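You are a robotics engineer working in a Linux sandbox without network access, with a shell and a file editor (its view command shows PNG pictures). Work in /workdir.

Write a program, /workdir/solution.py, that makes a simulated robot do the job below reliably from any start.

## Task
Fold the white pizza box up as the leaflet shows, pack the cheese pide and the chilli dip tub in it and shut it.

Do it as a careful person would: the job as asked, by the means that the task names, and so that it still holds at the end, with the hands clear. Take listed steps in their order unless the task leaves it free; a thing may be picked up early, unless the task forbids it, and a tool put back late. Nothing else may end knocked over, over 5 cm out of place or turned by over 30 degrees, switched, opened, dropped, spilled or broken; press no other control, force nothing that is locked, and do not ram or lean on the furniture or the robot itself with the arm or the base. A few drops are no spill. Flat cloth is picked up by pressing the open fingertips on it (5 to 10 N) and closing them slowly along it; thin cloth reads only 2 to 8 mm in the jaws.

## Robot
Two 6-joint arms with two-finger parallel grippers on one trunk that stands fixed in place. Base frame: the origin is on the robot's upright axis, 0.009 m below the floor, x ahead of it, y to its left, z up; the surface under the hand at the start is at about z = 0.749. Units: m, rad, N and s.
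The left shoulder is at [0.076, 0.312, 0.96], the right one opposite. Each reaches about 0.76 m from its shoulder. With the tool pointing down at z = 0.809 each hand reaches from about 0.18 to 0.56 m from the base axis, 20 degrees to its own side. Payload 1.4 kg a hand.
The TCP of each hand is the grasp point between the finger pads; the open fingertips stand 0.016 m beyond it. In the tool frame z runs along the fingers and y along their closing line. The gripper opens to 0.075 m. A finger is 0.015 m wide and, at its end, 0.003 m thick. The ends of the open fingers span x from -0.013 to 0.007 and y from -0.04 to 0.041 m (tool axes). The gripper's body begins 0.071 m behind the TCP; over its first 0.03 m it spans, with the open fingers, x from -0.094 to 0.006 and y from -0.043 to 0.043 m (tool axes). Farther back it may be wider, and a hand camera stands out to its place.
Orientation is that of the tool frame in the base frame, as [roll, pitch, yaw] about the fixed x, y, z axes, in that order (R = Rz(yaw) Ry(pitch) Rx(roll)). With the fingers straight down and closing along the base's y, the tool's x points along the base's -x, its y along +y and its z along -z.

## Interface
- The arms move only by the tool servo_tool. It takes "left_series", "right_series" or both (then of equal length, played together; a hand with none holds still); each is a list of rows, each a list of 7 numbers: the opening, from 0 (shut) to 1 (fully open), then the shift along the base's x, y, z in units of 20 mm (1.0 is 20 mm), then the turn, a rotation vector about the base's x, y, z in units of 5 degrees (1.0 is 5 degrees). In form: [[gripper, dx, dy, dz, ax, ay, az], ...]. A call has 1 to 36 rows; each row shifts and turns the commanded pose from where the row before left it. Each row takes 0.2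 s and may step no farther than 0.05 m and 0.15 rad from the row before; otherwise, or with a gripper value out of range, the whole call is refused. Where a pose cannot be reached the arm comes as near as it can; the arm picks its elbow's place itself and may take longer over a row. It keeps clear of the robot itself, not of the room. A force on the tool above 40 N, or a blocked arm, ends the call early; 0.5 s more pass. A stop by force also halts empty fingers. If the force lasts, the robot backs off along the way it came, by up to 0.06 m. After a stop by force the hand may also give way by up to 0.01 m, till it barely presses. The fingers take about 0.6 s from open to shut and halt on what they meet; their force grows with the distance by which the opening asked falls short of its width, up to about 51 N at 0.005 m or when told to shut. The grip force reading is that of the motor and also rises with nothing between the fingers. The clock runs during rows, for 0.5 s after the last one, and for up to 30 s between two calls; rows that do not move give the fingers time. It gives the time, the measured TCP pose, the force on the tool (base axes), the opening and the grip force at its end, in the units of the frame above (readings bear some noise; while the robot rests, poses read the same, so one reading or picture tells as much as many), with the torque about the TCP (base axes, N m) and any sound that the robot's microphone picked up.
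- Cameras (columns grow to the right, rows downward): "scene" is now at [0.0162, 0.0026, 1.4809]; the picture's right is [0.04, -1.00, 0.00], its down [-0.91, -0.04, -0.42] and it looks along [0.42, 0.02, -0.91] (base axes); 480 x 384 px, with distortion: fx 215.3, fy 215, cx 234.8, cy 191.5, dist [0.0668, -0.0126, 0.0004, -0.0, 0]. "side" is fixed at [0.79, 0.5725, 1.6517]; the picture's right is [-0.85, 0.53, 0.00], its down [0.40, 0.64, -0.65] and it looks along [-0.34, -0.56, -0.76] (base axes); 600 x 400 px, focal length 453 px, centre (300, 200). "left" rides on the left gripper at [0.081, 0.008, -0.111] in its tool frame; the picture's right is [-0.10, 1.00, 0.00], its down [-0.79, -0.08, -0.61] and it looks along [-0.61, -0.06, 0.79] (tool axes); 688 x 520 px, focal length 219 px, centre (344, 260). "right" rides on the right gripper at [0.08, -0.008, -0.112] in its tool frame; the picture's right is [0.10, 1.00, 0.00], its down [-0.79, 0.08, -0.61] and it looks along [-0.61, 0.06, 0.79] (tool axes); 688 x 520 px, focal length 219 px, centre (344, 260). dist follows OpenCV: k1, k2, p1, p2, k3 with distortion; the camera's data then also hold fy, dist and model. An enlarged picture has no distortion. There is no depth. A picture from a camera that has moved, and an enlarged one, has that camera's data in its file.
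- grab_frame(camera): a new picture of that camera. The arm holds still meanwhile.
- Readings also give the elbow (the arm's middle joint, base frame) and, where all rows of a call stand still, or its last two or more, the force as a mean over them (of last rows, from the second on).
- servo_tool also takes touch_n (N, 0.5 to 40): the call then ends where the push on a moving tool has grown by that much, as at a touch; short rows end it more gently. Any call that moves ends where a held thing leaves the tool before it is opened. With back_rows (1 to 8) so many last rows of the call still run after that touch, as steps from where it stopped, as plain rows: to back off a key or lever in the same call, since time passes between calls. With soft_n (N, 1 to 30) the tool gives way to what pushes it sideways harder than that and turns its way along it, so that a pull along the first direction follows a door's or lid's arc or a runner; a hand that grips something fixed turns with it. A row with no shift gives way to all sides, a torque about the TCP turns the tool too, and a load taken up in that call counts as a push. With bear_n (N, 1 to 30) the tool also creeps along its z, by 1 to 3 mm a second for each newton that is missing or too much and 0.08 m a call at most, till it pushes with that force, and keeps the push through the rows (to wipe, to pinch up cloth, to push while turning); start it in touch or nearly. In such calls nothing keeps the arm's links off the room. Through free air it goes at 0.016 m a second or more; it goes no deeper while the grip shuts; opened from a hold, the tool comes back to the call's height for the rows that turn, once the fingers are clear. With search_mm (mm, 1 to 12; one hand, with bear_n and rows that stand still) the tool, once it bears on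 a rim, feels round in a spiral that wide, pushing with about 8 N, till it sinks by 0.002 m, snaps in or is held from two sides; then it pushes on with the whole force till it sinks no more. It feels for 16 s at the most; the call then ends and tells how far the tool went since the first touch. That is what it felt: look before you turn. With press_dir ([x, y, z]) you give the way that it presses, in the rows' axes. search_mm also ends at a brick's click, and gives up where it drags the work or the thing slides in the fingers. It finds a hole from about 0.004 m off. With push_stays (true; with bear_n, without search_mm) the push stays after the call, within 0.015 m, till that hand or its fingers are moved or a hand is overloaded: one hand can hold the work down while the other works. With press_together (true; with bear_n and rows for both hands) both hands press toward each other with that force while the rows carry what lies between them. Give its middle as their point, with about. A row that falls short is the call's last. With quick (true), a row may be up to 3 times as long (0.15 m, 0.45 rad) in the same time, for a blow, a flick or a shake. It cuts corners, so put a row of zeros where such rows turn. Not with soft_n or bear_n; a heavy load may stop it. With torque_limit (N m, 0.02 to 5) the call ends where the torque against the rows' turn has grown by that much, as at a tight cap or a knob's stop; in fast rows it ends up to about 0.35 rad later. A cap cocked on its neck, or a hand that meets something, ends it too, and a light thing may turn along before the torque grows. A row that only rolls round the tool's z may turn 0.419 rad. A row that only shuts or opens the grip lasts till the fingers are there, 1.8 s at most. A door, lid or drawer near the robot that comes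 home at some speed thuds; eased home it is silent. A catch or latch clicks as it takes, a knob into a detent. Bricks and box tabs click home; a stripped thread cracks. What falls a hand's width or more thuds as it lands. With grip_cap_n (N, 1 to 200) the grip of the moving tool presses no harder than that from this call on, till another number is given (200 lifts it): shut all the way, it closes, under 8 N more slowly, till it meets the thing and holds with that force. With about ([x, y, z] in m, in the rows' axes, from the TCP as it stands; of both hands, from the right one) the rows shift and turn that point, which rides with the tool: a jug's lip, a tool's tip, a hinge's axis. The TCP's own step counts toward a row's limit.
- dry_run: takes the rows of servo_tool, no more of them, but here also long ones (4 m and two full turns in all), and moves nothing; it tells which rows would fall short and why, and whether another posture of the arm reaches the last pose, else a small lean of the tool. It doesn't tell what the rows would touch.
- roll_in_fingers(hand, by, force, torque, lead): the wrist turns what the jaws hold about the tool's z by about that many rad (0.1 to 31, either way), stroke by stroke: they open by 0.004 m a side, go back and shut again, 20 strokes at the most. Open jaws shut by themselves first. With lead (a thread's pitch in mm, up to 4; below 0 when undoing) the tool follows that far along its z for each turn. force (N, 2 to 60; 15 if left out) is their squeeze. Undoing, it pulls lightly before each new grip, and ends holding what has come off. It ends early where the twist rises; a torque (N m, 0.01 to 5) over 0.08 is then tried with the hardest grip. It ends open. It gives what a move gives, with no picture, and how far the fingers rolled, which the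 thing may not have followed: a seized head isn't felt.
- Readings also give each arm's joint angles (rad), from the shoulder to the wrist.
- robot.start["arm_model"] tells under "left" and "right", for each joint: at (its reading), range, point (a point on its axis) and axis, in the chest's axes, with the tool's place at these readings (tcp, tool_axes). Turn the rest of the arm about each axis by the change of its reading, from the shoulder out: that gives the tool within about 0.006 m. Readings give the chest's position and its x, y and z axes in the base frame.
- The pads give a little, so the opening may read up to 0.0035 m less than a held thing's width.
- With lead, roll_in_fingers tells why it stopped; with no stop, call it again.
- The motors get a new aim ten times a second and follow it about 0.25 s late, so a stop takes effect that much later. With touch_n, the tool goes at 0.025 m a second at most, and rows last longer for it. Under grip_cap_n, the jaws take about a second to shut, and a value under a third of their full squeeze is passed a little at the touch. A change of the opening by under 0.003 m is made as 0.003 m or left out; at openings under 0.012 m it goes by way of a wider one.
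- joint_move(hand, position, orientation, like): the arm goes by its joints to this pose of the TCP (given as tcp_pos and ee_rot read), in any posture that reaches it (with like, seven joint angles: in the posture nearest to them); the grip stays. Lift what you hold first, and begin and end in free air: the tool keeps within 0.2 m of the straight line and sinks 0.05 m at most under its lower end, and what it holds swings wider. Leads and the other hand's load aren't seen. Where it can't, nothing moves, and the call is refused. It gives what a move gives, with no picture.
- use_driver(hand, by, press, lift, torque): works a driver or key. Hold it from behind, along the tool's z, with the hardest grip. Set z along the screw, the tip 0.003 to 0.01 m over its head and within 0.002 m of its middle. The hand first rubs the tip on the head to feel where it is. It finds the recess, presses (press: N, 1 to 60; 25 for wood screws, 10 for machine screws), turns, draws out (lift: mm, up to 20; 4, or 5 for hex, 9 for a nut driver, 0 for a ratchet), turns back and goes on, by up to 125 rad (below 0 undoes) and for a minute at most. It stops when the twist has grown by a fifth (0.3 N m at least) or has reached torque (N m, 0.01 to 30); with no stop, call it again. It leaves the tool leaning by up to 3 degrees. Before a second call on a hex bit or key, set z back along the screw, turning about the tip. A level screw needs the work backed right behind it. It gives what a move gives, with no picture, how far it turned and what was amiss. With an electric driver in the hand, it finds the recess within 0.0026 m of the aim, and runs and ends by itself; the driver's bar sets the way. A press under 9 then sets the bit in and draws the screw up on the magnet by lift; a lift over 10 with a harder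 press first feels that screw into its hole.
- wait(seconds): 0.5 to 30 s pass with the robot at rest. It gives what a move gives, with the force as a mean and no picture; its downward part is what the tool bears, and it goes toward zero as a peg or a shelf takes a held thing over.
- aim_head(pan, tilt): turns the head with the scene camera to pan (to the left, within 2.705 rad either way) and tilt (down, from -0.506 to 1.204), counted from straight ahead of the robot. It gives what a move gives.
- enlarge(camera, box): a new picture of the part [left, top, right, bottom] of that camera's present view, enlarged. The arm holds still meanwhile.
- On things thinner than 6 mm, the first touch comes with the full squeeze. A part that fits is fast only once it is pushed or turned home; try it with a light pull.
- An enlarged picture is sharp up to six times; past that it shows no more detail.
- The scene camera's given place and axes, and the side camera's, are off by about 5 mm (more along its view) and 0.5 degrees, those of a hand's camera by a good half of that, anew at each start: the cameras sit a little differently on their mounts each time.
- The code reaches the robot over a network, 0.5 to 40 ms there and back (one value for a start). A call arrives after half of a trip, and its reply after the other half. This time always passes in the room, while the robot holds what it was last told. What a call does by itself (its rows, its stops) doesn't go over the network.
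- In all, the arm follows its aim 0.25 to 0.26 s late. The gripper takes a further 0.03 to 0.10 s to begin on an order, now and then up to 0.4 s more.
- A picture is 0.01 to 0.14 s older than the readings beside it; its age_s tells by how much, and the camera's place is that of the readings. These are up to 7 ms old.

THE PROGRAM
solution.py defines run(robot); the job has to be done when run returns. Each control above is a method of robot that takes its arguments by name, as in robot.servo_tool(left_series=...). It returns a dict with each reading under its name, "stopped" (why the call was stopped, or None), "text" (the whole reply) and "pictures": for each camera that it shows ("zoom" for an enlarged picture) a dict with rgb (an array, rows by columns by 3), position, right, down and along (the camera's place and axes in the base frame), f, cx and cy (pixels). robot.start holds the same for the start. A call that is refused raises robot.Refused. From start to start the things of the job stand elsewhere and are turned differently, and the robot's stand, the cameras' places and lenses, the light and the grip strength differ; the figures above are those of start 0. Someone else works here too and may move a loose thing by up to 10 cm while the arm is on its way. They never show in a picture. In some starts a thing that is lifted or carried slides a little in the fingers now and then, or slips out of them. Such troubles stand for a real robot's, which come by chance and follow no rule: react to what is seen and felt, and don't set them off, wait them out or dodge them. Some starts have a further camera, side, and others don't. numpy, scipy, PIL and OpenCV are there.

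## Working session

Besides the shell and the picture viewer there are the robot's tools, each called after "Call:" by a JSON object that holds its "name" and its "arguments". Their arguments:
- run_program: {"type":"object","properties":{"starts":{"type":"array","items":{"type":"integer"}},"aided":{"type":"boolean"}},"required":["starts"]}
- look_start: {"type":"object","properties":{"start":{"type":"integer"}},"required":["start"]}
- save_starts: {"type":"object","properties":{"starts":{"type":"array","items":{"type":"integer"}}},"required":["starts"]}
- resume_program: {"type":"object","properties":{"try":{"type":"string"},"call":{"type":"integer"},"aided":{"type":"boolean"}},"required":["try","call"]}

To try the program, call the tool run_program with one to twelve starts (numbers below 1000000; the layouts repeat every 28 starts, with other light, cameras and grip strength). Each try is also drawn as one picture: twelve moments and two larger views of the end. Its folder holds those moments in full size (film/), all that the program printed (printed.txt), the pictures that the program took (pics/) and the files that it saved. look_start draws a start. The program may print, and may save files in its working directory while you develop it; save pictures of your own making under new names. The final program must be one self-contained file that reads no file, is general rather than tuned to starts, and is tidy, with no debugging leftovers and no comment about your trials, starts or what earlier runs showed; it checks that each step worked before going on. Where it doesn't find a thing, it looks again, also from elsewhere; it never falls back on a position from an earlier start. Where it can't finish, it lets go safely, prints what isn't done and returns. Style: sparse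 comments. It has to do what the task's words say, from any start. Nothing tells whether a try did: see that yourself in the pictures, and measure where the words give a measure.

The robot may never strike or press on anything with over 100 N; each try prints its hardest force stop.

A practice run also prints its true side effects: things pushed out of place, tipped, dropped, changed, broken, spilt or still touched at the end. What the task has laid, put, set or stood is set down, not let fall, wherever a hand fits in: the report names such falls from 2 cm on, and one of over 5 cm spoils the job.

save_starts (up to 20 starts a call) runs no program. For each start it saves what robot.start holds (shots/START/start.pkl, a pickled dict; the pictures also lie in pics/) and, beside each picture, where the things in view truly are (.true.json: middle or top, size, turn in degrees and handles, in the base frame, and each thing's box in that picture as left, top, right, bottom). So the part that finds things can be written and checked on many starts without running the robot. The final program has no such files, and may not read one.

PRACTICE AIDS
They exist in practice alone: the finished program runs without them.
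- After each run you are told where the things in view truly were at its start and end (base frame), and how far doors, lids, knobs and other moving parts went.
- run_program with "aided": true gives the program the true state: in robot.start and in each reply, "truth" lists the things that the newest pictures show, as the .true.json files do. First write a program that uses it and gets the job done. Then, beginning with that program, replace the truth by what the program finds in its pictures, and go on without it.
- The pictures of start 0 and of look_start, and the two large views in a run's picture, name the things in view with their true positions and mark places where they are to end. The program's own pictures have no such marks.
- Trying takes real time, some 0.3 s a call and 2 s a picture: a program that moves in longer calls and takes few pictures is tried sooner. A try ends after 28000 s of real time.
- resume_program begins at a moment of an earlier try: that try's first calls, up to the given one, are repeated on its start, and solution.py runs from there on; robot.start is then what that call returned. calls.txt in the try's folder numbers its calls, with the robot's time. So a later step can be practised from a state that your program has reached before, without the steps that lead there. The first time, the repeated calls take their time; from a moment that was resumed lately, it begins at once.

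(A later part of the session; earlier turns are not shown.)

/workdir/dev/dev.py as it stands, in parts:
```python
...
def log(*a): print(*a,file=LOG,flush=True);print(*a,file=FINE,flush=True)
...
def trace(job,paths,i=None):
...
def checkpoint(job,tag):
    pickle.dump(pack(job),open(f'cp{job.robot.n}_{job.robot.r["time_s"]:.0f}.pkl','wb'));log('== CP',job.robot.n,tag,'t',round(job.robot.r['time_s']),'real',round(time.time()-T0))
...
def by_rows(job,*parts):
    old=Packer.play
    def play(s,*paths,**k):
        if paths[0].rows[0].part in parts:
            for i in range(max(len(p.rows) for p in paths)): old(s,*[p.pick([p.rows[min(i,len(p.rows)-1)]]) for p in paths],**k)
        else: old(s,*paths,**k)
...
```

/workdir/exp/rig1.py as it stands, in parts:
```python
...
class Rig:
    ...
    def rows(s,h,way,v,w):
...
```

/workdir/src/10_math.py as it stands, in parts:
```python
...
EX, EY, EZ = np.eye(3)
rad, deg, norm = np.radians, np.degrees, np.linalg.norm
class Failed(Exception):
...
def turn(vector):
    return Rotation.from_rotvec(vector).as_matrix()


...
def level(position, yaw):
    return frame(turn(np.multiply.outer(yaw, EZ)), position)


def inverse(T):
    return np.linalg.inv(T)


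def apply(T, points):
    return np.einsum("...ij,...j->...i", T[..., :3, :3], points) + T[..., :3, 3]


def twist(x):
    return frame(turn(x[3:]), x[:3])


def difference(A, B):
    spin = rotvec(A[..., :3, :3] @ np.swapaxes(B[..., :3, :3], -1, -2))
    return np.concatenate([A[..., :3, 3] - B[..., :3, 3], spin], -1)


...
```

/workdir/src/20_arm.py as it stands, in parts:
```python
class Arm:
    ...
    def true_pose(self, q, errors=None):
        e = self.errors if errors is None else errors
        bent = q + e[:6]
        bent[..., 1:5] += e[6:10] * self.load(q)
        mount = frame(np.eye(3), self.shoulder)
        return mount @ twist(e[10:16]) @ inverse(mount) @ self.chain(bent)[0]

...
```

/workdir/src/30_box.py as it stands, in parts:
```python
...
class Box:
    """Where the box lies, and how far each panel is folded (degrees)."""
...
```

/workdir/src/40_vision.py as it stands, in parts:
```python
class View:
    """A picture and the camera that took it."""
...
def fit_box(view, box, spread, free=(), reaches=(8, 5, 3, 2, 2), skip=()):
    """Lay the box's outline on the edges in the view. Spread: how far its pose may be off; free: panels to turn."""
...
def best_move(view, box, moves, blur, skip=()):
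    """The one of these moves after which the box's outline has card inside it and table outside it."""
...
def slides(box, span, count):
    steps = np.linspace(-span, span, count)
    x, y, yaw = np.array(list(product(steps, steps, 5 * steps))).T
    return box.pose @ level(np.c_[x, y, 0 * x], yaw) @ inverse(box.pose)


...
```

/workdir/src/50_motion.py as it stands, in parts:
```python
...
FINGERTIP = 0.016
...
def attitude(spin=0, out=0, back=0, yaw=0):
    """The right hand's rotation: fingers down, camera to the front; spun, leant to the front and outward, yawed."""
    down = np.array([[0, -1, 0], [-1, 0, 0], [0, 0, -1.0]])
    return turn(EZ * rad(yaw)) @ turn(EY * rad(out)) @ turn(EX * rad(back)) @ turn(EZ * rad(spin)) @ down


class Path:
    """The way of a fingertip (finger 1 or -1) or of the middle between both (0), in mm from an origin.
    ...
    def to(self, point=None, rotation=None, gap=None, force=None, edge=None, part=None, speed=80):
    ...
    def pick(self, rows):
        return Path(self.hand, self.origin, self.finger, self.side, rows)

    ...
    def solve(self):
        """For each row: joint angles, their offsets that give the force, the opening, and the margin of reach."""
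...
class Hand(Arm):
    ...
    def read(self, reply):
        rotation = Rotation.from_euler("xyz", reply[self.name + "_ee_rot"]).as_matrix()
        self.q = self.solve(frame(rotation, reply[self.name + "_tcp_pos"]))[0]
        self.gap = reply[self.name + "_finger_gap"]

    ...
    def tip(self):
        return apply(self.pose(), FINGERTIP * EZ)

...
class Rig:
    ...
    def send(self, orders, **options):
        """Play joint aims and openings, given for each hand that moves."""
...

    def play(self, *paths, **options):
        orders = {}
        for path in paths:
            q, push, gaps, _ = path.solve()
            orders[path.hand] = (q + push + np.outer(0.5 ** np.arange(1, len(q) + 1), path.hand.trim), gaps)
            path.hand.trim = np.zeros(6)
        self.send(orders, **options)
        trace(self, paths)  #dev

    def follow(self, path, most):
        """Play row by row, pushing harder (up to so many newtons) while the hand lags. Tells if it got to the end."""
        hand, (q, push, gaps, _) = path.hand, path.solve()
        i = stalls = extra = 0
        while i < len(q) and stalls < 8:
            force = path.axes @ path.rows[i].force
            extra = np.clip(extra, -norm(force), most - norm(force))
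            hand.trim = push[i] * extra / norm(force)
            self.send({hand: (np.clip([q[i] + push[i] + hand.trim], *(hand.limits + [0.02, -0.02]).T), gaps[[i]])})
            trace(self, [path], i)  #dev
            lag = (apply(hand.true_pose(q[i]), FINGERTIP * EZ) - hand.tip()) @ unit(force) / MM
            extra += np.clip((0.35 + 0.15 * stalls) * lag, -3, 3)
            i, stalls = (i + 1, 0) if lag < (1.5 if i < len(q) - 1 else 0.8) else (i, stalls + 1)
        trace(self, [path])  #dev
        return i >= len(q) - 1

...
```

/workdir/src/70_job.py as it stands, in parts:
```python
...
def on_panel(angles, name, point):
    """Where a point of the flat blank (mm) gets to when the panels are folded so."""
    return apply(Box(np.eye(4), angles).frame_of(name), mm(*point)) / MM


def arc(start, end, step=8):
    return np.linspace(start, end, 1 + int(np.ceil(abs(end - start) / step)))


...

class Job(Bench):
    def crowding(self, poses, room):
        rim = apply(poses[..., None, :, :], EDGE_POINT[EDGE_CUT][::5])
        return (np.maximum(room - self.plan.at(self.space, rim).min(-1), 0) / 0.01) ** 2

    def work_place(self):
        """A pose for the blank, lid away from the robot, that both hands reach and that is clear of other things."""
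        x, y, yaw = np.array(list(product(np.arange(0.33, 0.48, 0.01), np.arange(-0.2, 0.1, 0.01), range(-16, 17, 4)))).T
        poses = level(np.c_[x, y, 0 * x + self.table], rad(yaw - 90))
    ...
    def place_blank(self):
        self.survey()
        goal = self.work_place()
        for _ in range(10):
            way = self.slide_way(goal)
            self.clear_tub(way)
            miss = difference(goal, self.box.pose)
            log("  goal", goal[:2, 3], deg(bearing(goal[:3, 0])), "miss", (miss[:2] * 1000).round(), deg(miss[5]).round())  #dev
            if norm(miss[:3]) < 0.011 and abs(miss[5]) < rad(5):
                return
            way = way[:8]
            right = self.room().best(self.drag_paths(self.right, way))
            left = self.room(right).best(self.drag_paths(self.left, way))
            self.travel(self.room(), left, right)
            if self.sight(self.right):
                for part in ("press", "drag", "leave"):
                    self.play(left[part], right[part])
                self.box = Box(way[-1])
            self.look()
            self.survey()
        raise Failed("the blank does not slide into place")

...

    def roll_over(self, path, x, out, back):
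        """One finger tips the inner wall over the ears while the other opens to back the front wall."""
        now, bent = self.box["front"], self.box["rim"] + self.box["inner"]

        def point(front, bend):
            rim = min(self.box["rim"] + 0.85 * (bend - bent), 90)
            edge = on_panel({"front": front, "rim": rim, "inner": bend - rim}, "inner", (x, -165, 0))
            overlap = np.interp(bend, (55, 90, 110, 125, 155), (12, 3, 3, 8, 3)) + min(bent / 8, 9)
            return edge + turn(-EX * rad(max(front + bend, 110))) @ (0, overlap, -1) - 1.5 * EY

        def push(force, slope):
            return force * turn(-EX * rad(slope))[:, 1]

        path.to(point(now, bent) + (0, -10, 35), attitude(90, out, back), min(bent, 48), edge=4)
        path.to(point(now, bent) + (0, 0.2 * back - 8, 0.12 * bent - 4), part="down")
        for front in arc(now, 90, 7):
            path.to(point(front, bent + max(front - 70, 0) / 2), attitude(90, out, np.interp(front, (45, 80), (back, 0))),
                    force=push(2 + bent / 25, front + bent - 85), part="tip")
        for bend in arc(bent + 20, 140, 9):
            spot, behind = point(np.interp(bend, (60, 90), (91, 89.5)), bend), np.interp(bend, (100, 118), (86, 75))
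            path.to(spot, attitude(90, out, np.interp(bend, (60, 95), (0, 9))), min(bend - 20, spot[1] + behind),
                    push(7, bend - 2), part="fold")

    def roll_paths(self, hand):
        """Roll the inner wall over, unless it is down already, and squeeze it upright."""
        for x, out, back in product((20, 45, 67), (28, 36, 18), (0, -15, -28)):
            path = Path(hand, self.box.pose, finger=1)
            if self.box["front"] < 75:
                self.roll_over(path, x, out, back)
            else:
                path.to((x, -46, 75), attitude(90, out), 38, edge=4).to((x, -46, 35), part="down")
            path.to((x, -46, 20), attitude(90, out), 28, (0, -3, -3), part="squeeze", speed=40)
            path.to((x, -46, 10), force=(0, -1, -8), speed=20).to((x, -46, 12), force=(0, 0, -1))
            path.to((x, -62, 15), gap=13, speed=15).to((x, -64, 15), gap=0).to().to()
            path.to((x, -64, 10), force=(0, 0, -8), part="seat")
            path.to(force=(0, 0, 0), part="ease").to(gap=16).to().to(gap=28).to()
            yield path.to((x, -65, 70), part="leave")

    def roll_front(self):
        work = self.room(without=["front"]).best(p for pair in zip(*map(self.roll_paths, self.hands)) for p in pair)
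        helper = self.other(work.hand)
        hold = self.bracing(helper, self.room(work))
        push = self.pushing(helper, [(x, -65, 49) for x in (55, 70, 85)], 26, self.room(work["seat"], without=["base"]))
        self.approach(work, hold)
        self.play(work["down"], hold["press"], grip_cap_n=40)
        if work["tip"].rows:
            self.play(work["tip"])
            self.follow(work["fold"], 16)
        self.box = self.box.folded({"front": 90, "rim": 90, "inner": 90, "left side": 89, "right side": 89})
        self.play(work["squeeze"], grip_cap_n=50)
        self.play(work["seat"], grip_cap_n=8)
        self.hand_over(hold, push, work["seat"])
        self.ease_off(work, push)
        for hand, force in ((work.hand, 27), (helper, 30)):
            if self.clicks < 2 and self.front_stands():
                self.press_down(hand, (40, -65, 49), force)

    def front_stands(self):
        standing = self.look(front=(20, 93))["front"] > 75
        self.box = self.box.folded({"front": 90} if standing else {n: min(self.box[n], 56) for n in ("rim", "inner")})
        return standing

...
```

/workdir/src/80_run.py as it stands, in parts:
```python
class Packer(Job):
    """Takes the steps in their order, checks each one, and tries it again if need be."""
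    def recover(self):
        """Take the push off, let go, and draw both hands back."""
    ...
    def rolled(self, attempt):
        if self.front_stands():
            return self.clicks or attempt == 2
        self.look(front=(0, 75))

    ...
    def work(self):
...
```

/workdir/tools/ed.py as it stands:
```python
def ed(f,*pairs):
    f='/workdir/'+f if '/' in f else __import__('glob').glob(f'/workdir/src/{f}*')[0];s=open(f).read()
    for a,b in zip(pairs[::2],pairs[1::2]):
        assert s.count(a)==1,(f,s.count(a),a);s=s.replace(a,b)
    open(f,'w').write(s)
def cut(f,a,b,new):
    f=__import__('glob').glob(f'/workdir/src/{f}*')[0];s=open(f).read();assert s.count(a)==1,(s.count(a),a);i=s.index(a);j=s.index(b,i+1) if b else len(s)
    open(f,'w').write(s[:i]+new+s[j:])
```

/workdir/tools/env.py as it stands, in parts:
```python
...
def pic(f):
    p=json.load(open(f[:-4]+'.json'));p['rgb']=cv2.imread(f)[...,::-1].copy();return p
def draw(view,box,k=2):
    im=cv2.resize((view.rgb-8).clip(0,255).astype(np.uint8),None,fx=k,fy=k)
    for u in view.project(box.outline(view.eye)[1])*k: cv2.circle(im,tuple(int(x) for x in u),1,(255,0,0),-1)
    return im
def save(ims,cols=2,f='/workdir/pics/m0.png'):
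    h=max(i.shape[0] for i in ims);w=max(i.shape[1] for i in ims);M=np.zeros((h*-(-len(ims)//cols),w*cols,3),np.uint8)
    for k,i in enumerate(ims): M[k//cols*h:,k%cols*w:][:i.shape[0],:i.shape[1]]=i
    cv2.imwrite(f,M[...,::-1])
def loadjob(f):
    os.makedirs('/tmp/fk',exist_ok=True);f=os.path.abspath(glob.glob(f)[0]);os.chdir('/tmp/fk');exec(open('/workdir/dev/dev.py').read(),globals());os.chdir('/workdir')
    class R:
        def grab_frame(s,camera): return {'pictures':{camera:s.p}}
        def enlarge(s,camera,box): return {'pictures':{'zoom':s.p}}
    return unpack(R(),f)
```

Call:
{"name": "resume_program", "arguments": {"try": "053_start16", "call": 309, "aided": true}}

```text
start 16: the program ran to its end; ended at 749 s after 43 calls; force stops 1, the hardest at 86 N; side effects: none; picture: runs/060_start16/film.png
truly, at the start (base frame, m): white pizza box middle [0.383, 0.071, 0.748], turned 105.0 degrees; cheese pide middle [0.424, 0.549, 0.764], turned -39.0 degrees; white pizza box inside top [0.381, 0.071, 0.75], turned 105.0 degrees; chilli dip tub middle [0.374, -0.157, 0.763], turned -125.0 degrees; white pizza box right side middle [0.346, 0.21, 0.748], turned to 0.0 degrees (shut 90.0, open 0.0); white pizza box right back ear middle [0.256, 0.186, 0.748], turned to 0.0 degrees (shut 90.0, open 0.0); white pizza box right front ear middle [0.44, 0.235, 0.748], turned to 0.0 degrees (shut 90.0, open 0.0); white pizza box right lid wing middle [0.169, 0.153, 0.748], turned to 0.0 degrees (shut 90.0, open 0.0); white pizza box back wall middle [0.292, 0.047, 0.748], turned to -0.0 degrees (shut 90.0, open 0.0); white pizza box front wall middle [0.474, 0.095, 0.748], turned to -0.0 degrees (shut 90.0, open 0.0); white pizza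 box wall top middle [0.499, 0.102, 0.748], turned to -0.0 degrees (shut 90.0, open 0.0); white pizza box lid middle [0.206, 0.024, 0.748], turned to -0.0 degrees (shut 90.0, open 0.0); white pizza box inner wall middle [0.524, 0.108, 0.748], turned to -0.0 degrees (shut 90.0, open 0.0); white pizza box left lid wing middle [0.238, -0.106, 0.748], turned to 0.0 degrees (shut 90.0, open 0.0); white pizza box left back ear middle [0.329, -0.092, 0.748], turned to 0.0 degrees (shut 90.0, open 0.0); white pizza box lid flap middle [0.124, 0.002, 0.748], turned to -0.0 degrees (shut 90.0, open 0.0)
truly, at the end (base frame, m): white pizza box middle [0.407, -0.013, 0.748], turned -102.0 degrees; cheese pide middle [0.424, 0.549, 0.764], turned -39.0 degrees; white pizza box inside top [0.409, -0.013, 0.75], turned -102.0 degrees; chilli dip tub middle [0.37, -0.323, 0.763], turned -154.0 degrees; white pizza box wall top middle [0.305, 0.009, 0.782], turned to 54.4 degrees (shut 90.0, open 0.0); white pizza box front wall middle [0.321, 0.005, 0.763], turned to 41.7 degrees (shut 90.0, open 0.0); white pizza box right side middle [0.382, -0.133, 0.771], turned to 88.1 degrees (shut 90.0, open 0.0); white pizza box inner wall middle [0.319, 0.006, 0.801], turned to 35.5 degrees (shut 90.0, open 0.0); white pizza box right front ear middle [0.32, -0.09, 0.772], turned to 87.3 degrees (shut 90.0, open 0.0); white pizza box left front ear middle [0.359, 0.095, 0.774], turned to 86.7 degrees (shut 90.0, open 0.0); white pizza box right back ear middle [0.453, -0.122, 0.772], turned to 91.5 degrees (shut 90.0, open 0.0); white pizza box left side middle [0.433, 0.108, 0.771], turned to 83.7 degrees (shut 90.0, open 0.0); white pizza box back wall middle [0.499, -0.033, 0.748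], turned to -0.2 degrees (shut 90.0, open 0.0); white pizza box right lid wing middle [0.561, -0.183, 0.749], turned to 0.9 degrees (shut 90.0, open 0.0); white pizza box left back ear middle [0.495, 0.069, 0.773], turned to 88.4 degrees (shut 90.0, open 0.0); white pizza box lid middle [0.586, -0.051, 0.748], turned to 0.2 degrees (shut 90.0, open 0.0)
truly, parts that move: white pizza box right side turns from 90 (shut) to 0 (open) degrees: 0 at the start, 0 to 90.8 on the way, 88.1 at the end; white pizza box right back ear turns from 90 (shut) to 0 (open) degrees: 0 at the start, 0 to 91.5 on the way, 91.5 at the end; white pizza box right front ear turns from 90 (shut) to 0 (open) degrees: 0 at the start, 0 to 114.2 on the way, 87.3 at the end; white pizza box right lid wing turns from 90 (shut) to 0 (open) degrees: 0 at the start, 0 to 1 on the way, 0.9 at the end; white pizza box back wall turns from 90 (shut) to 0 (open) degrees: -0 at the start, -1.8 to -0 on the way, -0.2 at the end; white pizza box front wall turns from 90 (shut) to 0 (open) degrees: -0 at the start, -0 to 91.6 on the way, 41.7 at the end; white pizza box wall top turns from 90 (shut) to 0 (open) degrees: -0 at the start, -0 to 95.7 on the way, 54.4 at the end; white pizza box lid turns from 90 (shut) to 0 (open) degrees: -0 at the start, -0.7 to 0.2 on the way, 0.2 at the end
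```

```bash
cd /workdir && cat runs/$(ls runs | tail -1)/log.txt | sed 's/  */ /g;s/?//g'| cut -c1-130 | grep -Ev '^ ([0-6] |plan)' | tail -n +4
```

```text
 l.tip (21 -71 85) e(1 1 1) F(0 2 -1) front=89 rim=6 inner=5
 l.fold (15 -49 23) e(-5 -8 2) F(0 -4 -6) rim=96 inner=52 RF=90 LS=90 LF=90
 l.squeeze (26 -44 65) e(6 -4 -5) F(0 0 1) front=53 rim=54 inner=36 LS=84
 look 340 275/415 [379. -1.] -95 [5. 1.] front=47/53 rim=90/54 inner=90/36 RS=89/87 RF=95/90 RB=91/91 LS=89/84 LF=93/89 LB=93/88
 look 341 271/362 [379. -1.] -95 [5. 1.] front=50/53 rim=56/54 inner=56/36 RS=89/87 RF=95/90 RB=91/91 LS=89/84 LF=93/89 LB=93/88
None
== CP 341 sprung t 722 real 80
 sight left 164 154 2.6
 l.down (21 -79 67) e(1 2 3) F(-1 0 -2) r.press (121 9 5) e(-1 1 2) F(0 0 -21) g2 
 l.tip (26 -77 48) e(6 -34 10) F(-4 2 -18) front=49 rim=76 inner=45 LS=89 LF=93
 l.fold (26 -79 47) e(6 -32 18) F(-10 8 -27) 
 l.squeeze (27 -83 45) e(7 -19 30) F(-10 8 -26) front=44 rim=79 inner=43 RF=88
 l.seat (25 -85 43) e(5 -21 33) F(-10 7 -35) 
 r.leave (127 7 65) e(6 -1 -5) F(-1 0 2) front=41 rim=83 inner=40 LF=91 box+[-2 -1 13 1 10]
 !! 352 stopped in row 1 (left hand): the force on the tool passed its limit at 86 N (the readings are from after the stop); the c
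ERROR Failed('the arm stopped short: stopped in row 1 (left hand): the force on the tool passed its limit at 86 N (the readings ar
```

```bash
cd /workdir && cat > tools/errs.py <<'E'
import glob,re,sys,collections,numpy as np
D=collections.defaultdict(list)
for f in sorted(glob.glob('/workdir/runs/'+sys.argv[1]+'/log.txt')):
    cur=[]
    for l in open(f):
        cur+=[(p,np.linalg.norm([int(x) for x in e.split()])) for p,e in re.findall(r'[lr]\.(\w+) \([^)]*\) e\(([^)]*)\)',l)]
        if l.startswith('AGAIN'): cur=[]
        if l.startswith('== CP'):
            t=re.sub(r'left |right |the |front (?=ear)|back (?=ear)','',' '.join(l.split()[3:-4]))
            for p,e in cur: D[t[:10],p].append(round(e))
            cur=[]
print(*[f"{k[0]}.{k[1]} n{len(v)} {sorted(v)[-3:]}" for k,v in D.items() if max(v)>11],sep='; ')
E
python3 tools/errs.py '0[45]*'
```

```text
flap.fold n3 [1, 14, 22]; lay box re.drag n66 [17, 19, 21]; fold ear.fold n38 [8, 15, 17]; roll front.fold n6 [11, 13, 18]; roll front.squeeze n6 [10, 12, 14]; fold back.fold n8 [27, 31, 32]; fold flap.fold n4 [13, 17, 26]; pack tub.lower n5 [5, 9, 37]
```

```bash
cd /workdir && python3 - <<'E'
exec(open('tools/ed.py').read())
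cut('70','    def roll_over','            path.to((x, -46, 20), attitude(90, out), 28','''    def roll_paths(self, hand):
        """Roll the inner wall over the ears, and squeeze it upright."""
        for x, out, back in product((20, 45, 67), (28, 36, 18), (0, -15, -28)):
            path = Path(hand, self.box.pose, finger=1)
            (roll_again if self.box["rim"] else roll_over)(path, self.box["front"], x, out, back)
''')
ed('70','class Job(Bench):','''def roll_over(path, now, x, out, back):
    """One finger tips the inner wall over while the other opens to back the front wall."""
    def point(front, bend):
        rim = min(0.85 * bend, 90)
        edge = on_panel({"front": front, "rim": rim, "inner": bend - rim}, "inner", (x, -165, 0))
        overlap = np.interp(bend, (55, 90, 110, 125, 155), (12, 3, 3, 8, 3))
        return edge + turn(-EX * rad(max(front + bend, 110))) @ (0, overlap, -1) - 1.5 * EY

    path.to(point(now, 0) + (0, -10, 35), attitude(90, out, back), 0, edge=4)
    path.to(point(now, 0) + (0, 0.2 * back - 8, -4), part="down")
    for front in arc(now, 90, 7):
        path.to(point(front, max(front - 70, 0) / 2), attitude(90, out, np.interp(front, (45, 80), (back, 0))),
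                force=2 * turn(EX * rad(85 - front))[:, 1], part="tip")
    for bend in arc(20, 140, 9):
        spot, behind = point(np.interp(bend, (60, 90), (91, 89.5)), bend), np.interp(bend, (100, 118), (86, 75))
        path.to(spot, attitude(90, out, np.interp(bend, (60, 95), (0, 9))), min(bend - 20, spot[1] + behind),
                7 * turn(EX * rad(2 - bend))[:, 1], part="fold")


def roll_again(path, now, x, out, back):
    """One finger rides on an inner wall that has sprung back while the other pushes the front wall up."""
    points = [on_panel({"front": front, "rim": 55, "inner": 63}, "inner", (x, -154, 0)) for front in arc(now, 90, 7)]
    path.to(points[0] + 35 * EZ, attitude(90, out, 14 + back / 3), 42, edge=4).to(points[0], part="down")
    for point in points:
        path.to(point, gap=36, force=(0, 4, -2.5), part="tip", speed=30)
    path.to((x, -42, 26), gap=33, force=(0, -2, -6), part="fold")


class Job(Bench):''',
'''        if work["tip"].rows:
            self.play(work["tip"])
            self.follow(work["fold"], 16)
''','''        self.play(work["tip"])
        self.follow(work["fold"], 16)
''','{n: min(self.box[n], 56) for','{n: min(self.box[n], 58) for',
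'self.play(left[part], right[part])','self.play(left[part], right[part])')
cut('50','    def play(','    def follow','''    def play(self, *paths, **options):
        """Play paths together, and check that the hands get there; they may trail where they fold or drag."""
        orders, goals = {}, {}
        for path in paths:
            hand, (q, push, gaps, _) = path.hand, path.solve()
            orders[hand] = (q + push + np.outer(0.5 ** np.arange(1, len(q) + 1), hand.trim), gaps)
            goals[path], hand.trim = apply(hand.true_pose(q[-1]), FINGERTIP * EZ), np.zeros(6)
        self.send(orders, **options)
        trace(self, paths)  #dev
        for path, goal in goals.items():
            if norm(path.hand.tip() - goal) > (0.05 if path.rows[-1].part in ("fold", "drag") else 0.022):
                raise Failed("the %s hand is held up" % path.hand.name)

''')
E
tools/build <<'E'
def script(job,resumed):
    old=Packer.play
    def play(s,*p,**k):
        if p[0].rows[0].part=='squeeze':
            P=p[0].pick([r for r in p[0].rows if r.gap>=13]);old(s,P);P=P.pick(P.rows[-1:]);old(s,P.to((20,-30,15),gap=60,speed=200).to((20,-30,70)));raise Failed('test')
        old(s,*p,**k)
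    Packer.play=play
    try: job.roll_front()
    except Failed: job.recover()
    log(job.rolled(0));Packer.play=old;checkpoint(job,'sprung')
    job.roll_front();log(job.rolled(0))
    job.roll_front();log(job.rolled(0))
E
```

```text
(no output)
```

Call:
{"name": "resume_program", "arguments": {"try": "053_start16", "call": 309, "aided": true}}

```text
start 16: the program ran to its end; ended at 747 s after 46 calls; force stops 0; side effects: st box is still touched; st box front is still touched; st box roll is still touched; st box inner is still touched; st box right side is still touched; picture: runs/061_start16/film.png
truly, at the start (base frame, m): white pizza box middle [0.383, 0.071, 0.748], turned 105.0 degrees; cheese pide middle [0.424, 0.549, 0.764], turned -39.0 degrees; white pizza box inside top [0.381, 0.071, 0.75], turned 105.0 degrees; chilli dip tub middle [0.374, -0.157, 0.763], turned -125.0 degrees; white pizza box right side middle [0.346, 0.21, 0.748], turned to 0.0 degrees (shut 90.0, open 0.0); white pizza box right back ear middle [0.256, 0.186, 0.748], turned to 0.0 degrees (shut 90.0, open 0.0); white pizza box right front ear middle [0.44, 0.235, 0.748], turned to 0.0 degrees (shut 90.0, open 0.0); white pizza box right lid wing middle [0.169, 0.153, 0.748], turned to 0.0 degrees (shut 90.0, open 0.0); white pizza box back wall middle [0.292, 0.047, 0.748], turned to -0.0 degrees (shut 90.0, open 0.0); white pizza box front wall middle [0.474, 0.095, 0.748], turned to -0.0 degrees (shut 90.0, open 0.0); white pizza box wall top middle [0.499, 0.102, 0.748], turned to -0.0 degrees (shut 90.0, open 0.0); white pizza box lid middle [0.206, 0.024, 0.748], turned to -0.0 degrees (shut 90.0, open 0.0); white pizza box inner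 wall middle [0.524, 0.108, 0.748], turned to -0.0 degrees (shut 90.0, open 0.0); white pizza box left lid wing middle [0.238, -0.106, 0.748], turned to 0.0 degrees (shut 90.0, open 0.0); white pizza box left back ear middle [0.329, -0.092, 0.748], turned to 0.0 degrees (shut 90.0, open 0.0); white pizza box lid flap middle [0.124, 0.002, 0.748], turned to -0.0 degrees (shut 90.0, open 0.0)
truly, at the end (base frame, m): white pizza box middle [0.374, -0.002, 0.748], turned -95.0 degrees; cheese pide middle [0.424, 0.549, 0.764], turned -39.0 degrees; white pizza box inside top [0.376, -0.002, 0.75], turned -95.0 degrees; chilli dip tub middle [0.37, -0.323, 0.763], turned -154.0 degrees; white pizza box right side middle [0.363, -0.123, 0.771], turned to 89.9 degrees (shut 90.0, open 0.0); white pizza box wall top middle [0.307, 0.004, 0.794], turned to 72.9 degrees (shut 90.0, open 0.0); white pizza box inner wall middle [0.321, 0.003, 0.776], turned to 77.0 degrees (shut 90.0, open 0.0); white pizza box front wall middle [0.303, 0.004, 0.771], turned to 90.7 degrees (shut 90.0, open 0.0); white pizza box right back ear middle [0.433, -0.104, 0.771], turned to 91.3 degrees (shut 90.0, open 0.0); white pizza box right front ear middle [0.3, -0.089, 0.771], turned to 93.4 degrees (shut 90.0, open 0.0); white pizza box left front ear middle [0.316, 0.098, 0.772], turned to 92.7 degrees (shut 90.0, open 0.0); white pizza box left side middle [0.385, 0.12, 0.771], turned to 87.8 degrees (shut 90.0, open 0.0); white pizza box back wall middle [0.468, -0.01, 0.748], turned to 0.0 degrees (shut 90.0, open 0.0); white pizza box left back ear middle [0.451, 0.089, 0.772], turned to 88.4 degrees (shut 90.0, open 0.0); white pizza box right lid wing middle [0.548, -0.152, 0.748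], turned to 1.0 degrees (shut 90.0, open 0.0); white pizza box lid middle [0.557, -0.018, 0.748], turned to -0.0 degrees (shut 90.0, open 0.0)
truly, parts that move: white pizza box right side turns from 90 (shut) to 0 (open) degrees: 0 at the start, 0 to 90.3 on the way, 89.9 at the end; white pizza box right back ear turns from 90 (shut) to 0 (open) degrees: 0 at the start, 0 to 91.3 on the way, 91.3 at the end; white pizza box right front ear turns from 90 (shut) to 0 (open) degrees: 0 at the start, 0 to 113.9 on the way, 93.4 at the end; white pizza box right lid wing turns from 90 (shut) to 0 (open) degrees: 0 at the start, 0 to 1 on the way, 1 at the end; white pizza box back wall turns from 90 (shut) to 0 (open) degrees: -0 at the start, -0 to -0 on the way, 0 at the end; white pizza box front wall turns from 90 (shut) to 0 (open) degrees: -0 at the start, -0 to 91.6 on the way, 90.7 at the end; white pizza box wall top turns from 90 (shut) to 0 (open) degrees: -0 at the start, -0 to 96.4 on the way, 72.9 at the end; white pizza box lid turns from 90 (shut) to 0 (open) degrees: -0 at the start, -0 to -0 on the way, -0 at the end
```

```bash
cd /workdir && cat runs/$(ls runs | tail -1)/log.txt | sed 's/  */ /g;s/?//g'| cut -c1-130 | grep -Ev '^ ([0-6] |plan)' | tail -n +4
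```

```text
 l.tip (20 -70 84) e(0 1 1) F(0 2 0) front=89 rim=6 inner=5
 l.fold (17 -48 23) e(-3 -7 2) F(0 -2 -5) rim=96 inner=51 RF=90 LS=90 LF=90
 l.squeeze (22 -57 14) e(2 5 -1) F(1 -1 1) g16 rim=74 inner=94
 l.squeeze (24 -34 64) e(4 -4 -6) F(0 0 1) front=52 rim=56 inner=46 LS=84
 look 340 290/412 [379. 0.] -95 [5. 1.] front=53/52 rim=90/56 inner=90/46 RS=89/88 RF=95/90 RB=91/91 LS=89/84 LF=93/89 LB=93/88
 look 341 292/360 [379. 0.] -95 [5. 1.] front=49/52 rim=58/56 inner=58/46 RS=89/88 RF=95/90 RB=91/91 LS=89/84 LF=93/89 LB=93/88
None
== CP 341 sprung t 720 real 72
 sight left 195 196 2.9
 l.down (19 -65 56) e(-1 4 6) F(-1 1 -3) r.press (120 9 5) e(-1 1 2) F(0 0 -21) g2 rim=60 inner=49
 l.tip (22 -32 57) e(2 6 20) F(-6 11 -16) front=91 inner=42 RF=103 LS=86 LF=102
 l.fold (17 -36 54) e(-3 6 28) F(-7 11 -32) g36 rim=63 inner=40
 l.squeeze (14 -62 47) e(-6 2 32) F(-8 7 -22) g8 rim=73 inner=77 RF=93 LF=93
ERROR Failed('the left hand is held up') [('roll_front', 1454), ('play', 801)]
```

```bash
cd /workdir && python3 - <<'E'
exec(open('tools/ed.py').read())
cut('70','def roll_over','class Job','''def roll_point(x, front, bend):
    """Where the finger bears on the inner wall when that is bent so far from the front wall."""
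    rim = min(0.85 * bend, 90)
    edge = on_panel({"front": front, "rim": rim, "inner": bend - rim}, "inner", (x, -165, 0))
    overlap = np.interp(bend, (55, 90, 110, 125, 155), (12, 3, 3, 8, 3))
    return edge + turn(-EX * rad(max(front + bend, 110))) @ (0, overlap, -1) - 1.5 * EY


def tip_up(path, now, x, out, back):
    """Stand the front wall up by the end of the inner wall. Tells the bend at which the rolling goes on."""
    path.to(roll_point(x, now, 0) + (0, -10, 35), attitude(90, out, back), 0, edge=4)
    path.to(roll_point(x, now, 0) + (0, 0.2 * back - 8, -4), part="down")
    for front in arc(now, 90, 7):
        path.to(roll_point(x, front, max(front - 70, 0) / 2), attitude(90, out, np.interp(front, (45, 80), (back, 0))),
                force=2 * turn(EX * rad(85 - front))[:, 1], part="tip")
    return 20


def tip_up_again(path, now, x, out, back):
    """The same for a roll that has sprung back: one finger rides on it while the other pushes the front wall."""
    points = [on_panel({"front": front, "rim": 55, "inner": 58}, "inner", (x, -155, 0)) for front in arc(now, 90, 7)]
    path.to(points[0] + 35 * EZ, attitude(90, out, 14 + back / 3), 44, edge=4).to(points[0], part="down")
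    for point in points:
        path.to(point, gap=38, force=(0, 2, -2), part="tip", speed=30)
    path.to(gap=56).to()
    return 105


''')
ed('70','''            (roll_again if self.box["rim"] else roll_over)(path, self.box["front"], x, out, back)
''','''            first = (tip_up_again if self.box["rim"] else tip_up)(path, self.box["front"], x, out, back)
            for bend in arc(first, 140, 9):
                spot = roll_point(x, np.interp(bend, (60, 90), (91, 89.5)), bend)
                gap = min(bend - 20, spot[1] + np.interp(bend, (100, 118), (86, 75)))
                lean = np.interp(bend, (60, 95), (0, 9))
                path.to(spot, attitude(90, out, lean), gap, 7 * turn(EX * rad(2 - bend))[:, 1], part="fold")
''')
E
tools/rebuild
```

```text
(no output)
```

Call:
{"name": "resume_program", "arguments": {"try": "053_start16", "call": 309, "aided": true}}

```text
start 16: the program ran to its end; ended at 810 s after 79 calls; force stops 0; side effects: none; picture: runs/062_start16/film.png
truly, at the start (base frame, m): white pizza box middle [0.383, 0.071, 0.748], turned 105.0 degrees; cheese pide middle [0.424, 0.549, 0.764], turned -39.0 degrees; white pizza box inside top [0.381, 0.071, 0.75], turned 105.0 degrees; chilli dip tub middle [0.374, -0.157, 0.763], turned -125.0 degrees; white pizza box right side middle [0.346, 0.21, 0.748], turned to 0.0 degrees (shut 90.0, open 0.0); white pizza box right back ear middle [0.256, 0.186, 0.748], turned to 0.0 degrees (shut 90.0, open 0.0); white pizza box right front ear middle [0.44, 0.235, 0.748], turned to 0.0 degrees (shut 90.0, open 0.0); white pizza box right lid wing middle [0.169, 0.153, 0.748], turned to 0.0 degrees (shut 90.0, open 0.0); white pizza box back wall middle [0.292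, 0.047, 0.748], turned to -0.0 degrees (shut 90.0, open 0.0); white pizza box front wall middle [0.474, 0.095, 0.748], turned to -0.0 degrees (shut 90.0, open 0.0); white pizza box wall top middle [0.499, 0.102, 0.748], turned to -0.0 degrees (shut 90.0, open 0.0); white pizza box lid middle [0.206, 0.024, 0.748], turned to -0.0 degrees (shut 90.0, open 0.0); white pizza box inner wall middle [0.524, 0.108, 0.748], turned to -0.0 degrees (shut 90.0, open 0.0); white pizza box left lid wing middle [0.238, -0.106, 0.748], turned to 0.0 degrees (shut 90.0, open 0.0); white pizza box left back ear middle [0.329, -0.092, 0.748], turned to 0.0 degrees (shut 90.0, open 0.0); white pizza box lid flap middle [0.124, 0.002, 0.748], turned to -0.0 degrees (shut 90.0, open 0.0)
truly, at the end (base frame, m): white pizza box middle [0.372, -0.002, 0.748], turned -95.0 degrees; cheese pide middle [0.424, 0.549, 0.764], turned -39.0 degrees; white pizza box inside top [0.373, -0.002, 0.75], turned -95.0 degrees; chilli dip tub middle [0.37, -0.323, 0.763], turned -154.0 degrees; pide board middle [0.424, 0.549, 0.75], turned -127.0 degrees
truly, parts that move: white pizza box right side turns from 90 (shut) to 0 (open) degrees: 0 at the start, 0 to 90.4 on the way, 89.9 at the end; white pizza box right back ear turns from 90 (shut) to 0 (open) degrees: 0 at the start, 0 to 91.3 on the way, 91.3 at the end; white pizza box right front ear turns from 90 (shut) to 0 (open) degrees: 0 at the start, 0 to 113.5 on the way, 89.6 at the end; white pizza box right lid wing turns from 90 (shut) to 0 (open) degrees: 0 at the start, 0 to 1 on the way, 1 at the end; white pizza box back wall turns from 90 (shut) to 0 (open) degrees: -0 at the start, -0 to 0.3 on the way, 0 at the end; white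 pizza box front wall turns from 90 (shut) to 0 (open) degrees: -0 at the start, -0 to 91.5 on the way, 89.4 at the end; white pizza box wall top turns from 90 (shut) to 0 (open) degrees: -0 at the start, -0 to 96.7 on the way, 94.2 at the end; white pizza box lid turns from 90 (shut) to 0 (open) degrees: -0 at the start, -0 to 0.1 on the way, -0 at the end
```

```bash
cd /workdir && cat runs/$(ls runs | tail -1)/log.txt | sed 's/  */ /g;s/?//g'| cut -c1-110 | grep -Ev '^ ([0-6] |plan)|leave' | tail -n +10
```

```text
False
== CP 344 sprung t 724 real 79
 sight left 191 185 6.7
 l.down (19 -35 42) e(-1 1 3) F(-1 1 -3) r.press (121 12 5) e(-1 4 2) F(0 0 -21) g2 
 l.tip (24 -32 37) e(4 4 -2) F(0 0 0) 
 l.fold (20 -43 21) e(0 -2 0) F(0 0 -1) 
 l.squeeze (24 -63 11) e(4 1 -4) F(0 0 1) g8 inner=111
 l.seat (22 -63 11) e(2 1 1) F(-1 1 -9) g9 rim=73 inner=107
 !! 362 heard: click, click
 r.press (69 -62 49) e(-1 3 0) F(1 0 -26) rim=88 inner=92
 l.ease (20 -62 10) e(0 2 0) F(0 0 1) rim=92 inner=88
 look 367 322/369 [378. -0.] -95 [6. 2.] front=94/89 rim=90/93 inner=90/86 RS=89/90 RF=95/90 RB=91/91 LS=89/90
2
 sight left 152 184 11.4
 l.down (20 -36 44) e(0 0 5) F(-2 2 -4) r.press (120 11 5) e(-1 3 2) F(0 0 -21) g2 
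 l.tip (25 -30 40) e(5 6 1) F(-1 1 -1) 
 l.fold (22 -47 19) e(2 -5 -1) F(-1 1 -2) 
 l.squeeze (24 -63 12) e(4 1 -3) F(0 0 0) g9 
 l.seat (21 -63 12) e(1 1 2) F(-1 1 -10) g9 
 r.press (70 -63 47) e(0 2 -2) F(1 0 -25) 
 l.ease (20 -62 10) e(0 2 0) F(0 0 0) rim=94 inner=85
 look 388 321/368 [378. -0.] -95 [6. 2.] front=94/89 rim=90/94 inner=90/85 RS=89/90 RF=95/90 RB=91/91 LS=89/90
2
```

```bash
cd /workdir && ls runs/062*/pics | grep 'left.png'; cat > /tmp/a.py <<'E'
exec(open('tools/env.py').read())
j=loadjob('runs/062*/cp344*');h=j.left;ims=[]
j.box=Box(level([.378,0,j.table],rad(-95.2)),j.box.angles);print(j.box.angles)
for f in sorted(glob.glob('runs/062*/pics/*left.png'))[-1:]:
    v=View(pic(f),gains=h.gains);q=h.solve(v.given@inverse(h.mount))[0];v.pose=h.true_pose(q)@h.mount@twist(h.errors[16:])
    tip=apply(h.true_pose(q),FINGERTIP*EZ)
    guess = best_move(v, j.box, slides(j.box, 0.06, 13), 0.008)
    for fit in (fit_box(v,j.box,[.005]*3+[.02]*3,[],(6,4,3,2,2)),fit_box(v,guess,[.02]*3+[.1]*3,[],(12,8,5,3,2,2))):
        print(fit.count,(apply(inverse(fit.box.pose),tip)-apply(inverse(j.box.pose),tip))*1000,deg(difference(fit.box.pose,j.box.pose)[3:]))
    ims+=[draw(v,j.box,2)[100:900,200:1100],draw(v,fit.box,2)[100:900,200:1100]]
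save(ims)
E
python3 /tmp/a.py
```

```text
362_left.png
398_left.png
422_left.png
{'base': np.float64(0.0), 'front': 90, 'rim': np.float64(90.0), 'inner': np.float64(90.0), 'back': np.float64(0.2610952087535958), 'lid': np.float64(0.0), 'flap': np.float64(0.0), 'right side': np.float64(89.0), 'right front ear': np.float64(94.77132748582027), 'right back ear': np.float64(91.48287800219225), 'right wing': np.float64(0.0), 'left side': np.float64(89.0), 'left front ear': np.float64(93.13252006578061), 'left back ear': np.float64(92.96220727721742), 'left wing': np.float64(0.0)}
166 [ 9.006  6.225 -2.211] [-0.587  0.193 -0.076]
184 [ 8.93   6.593 -2.479] [-0.568  0.209  0.082]
```

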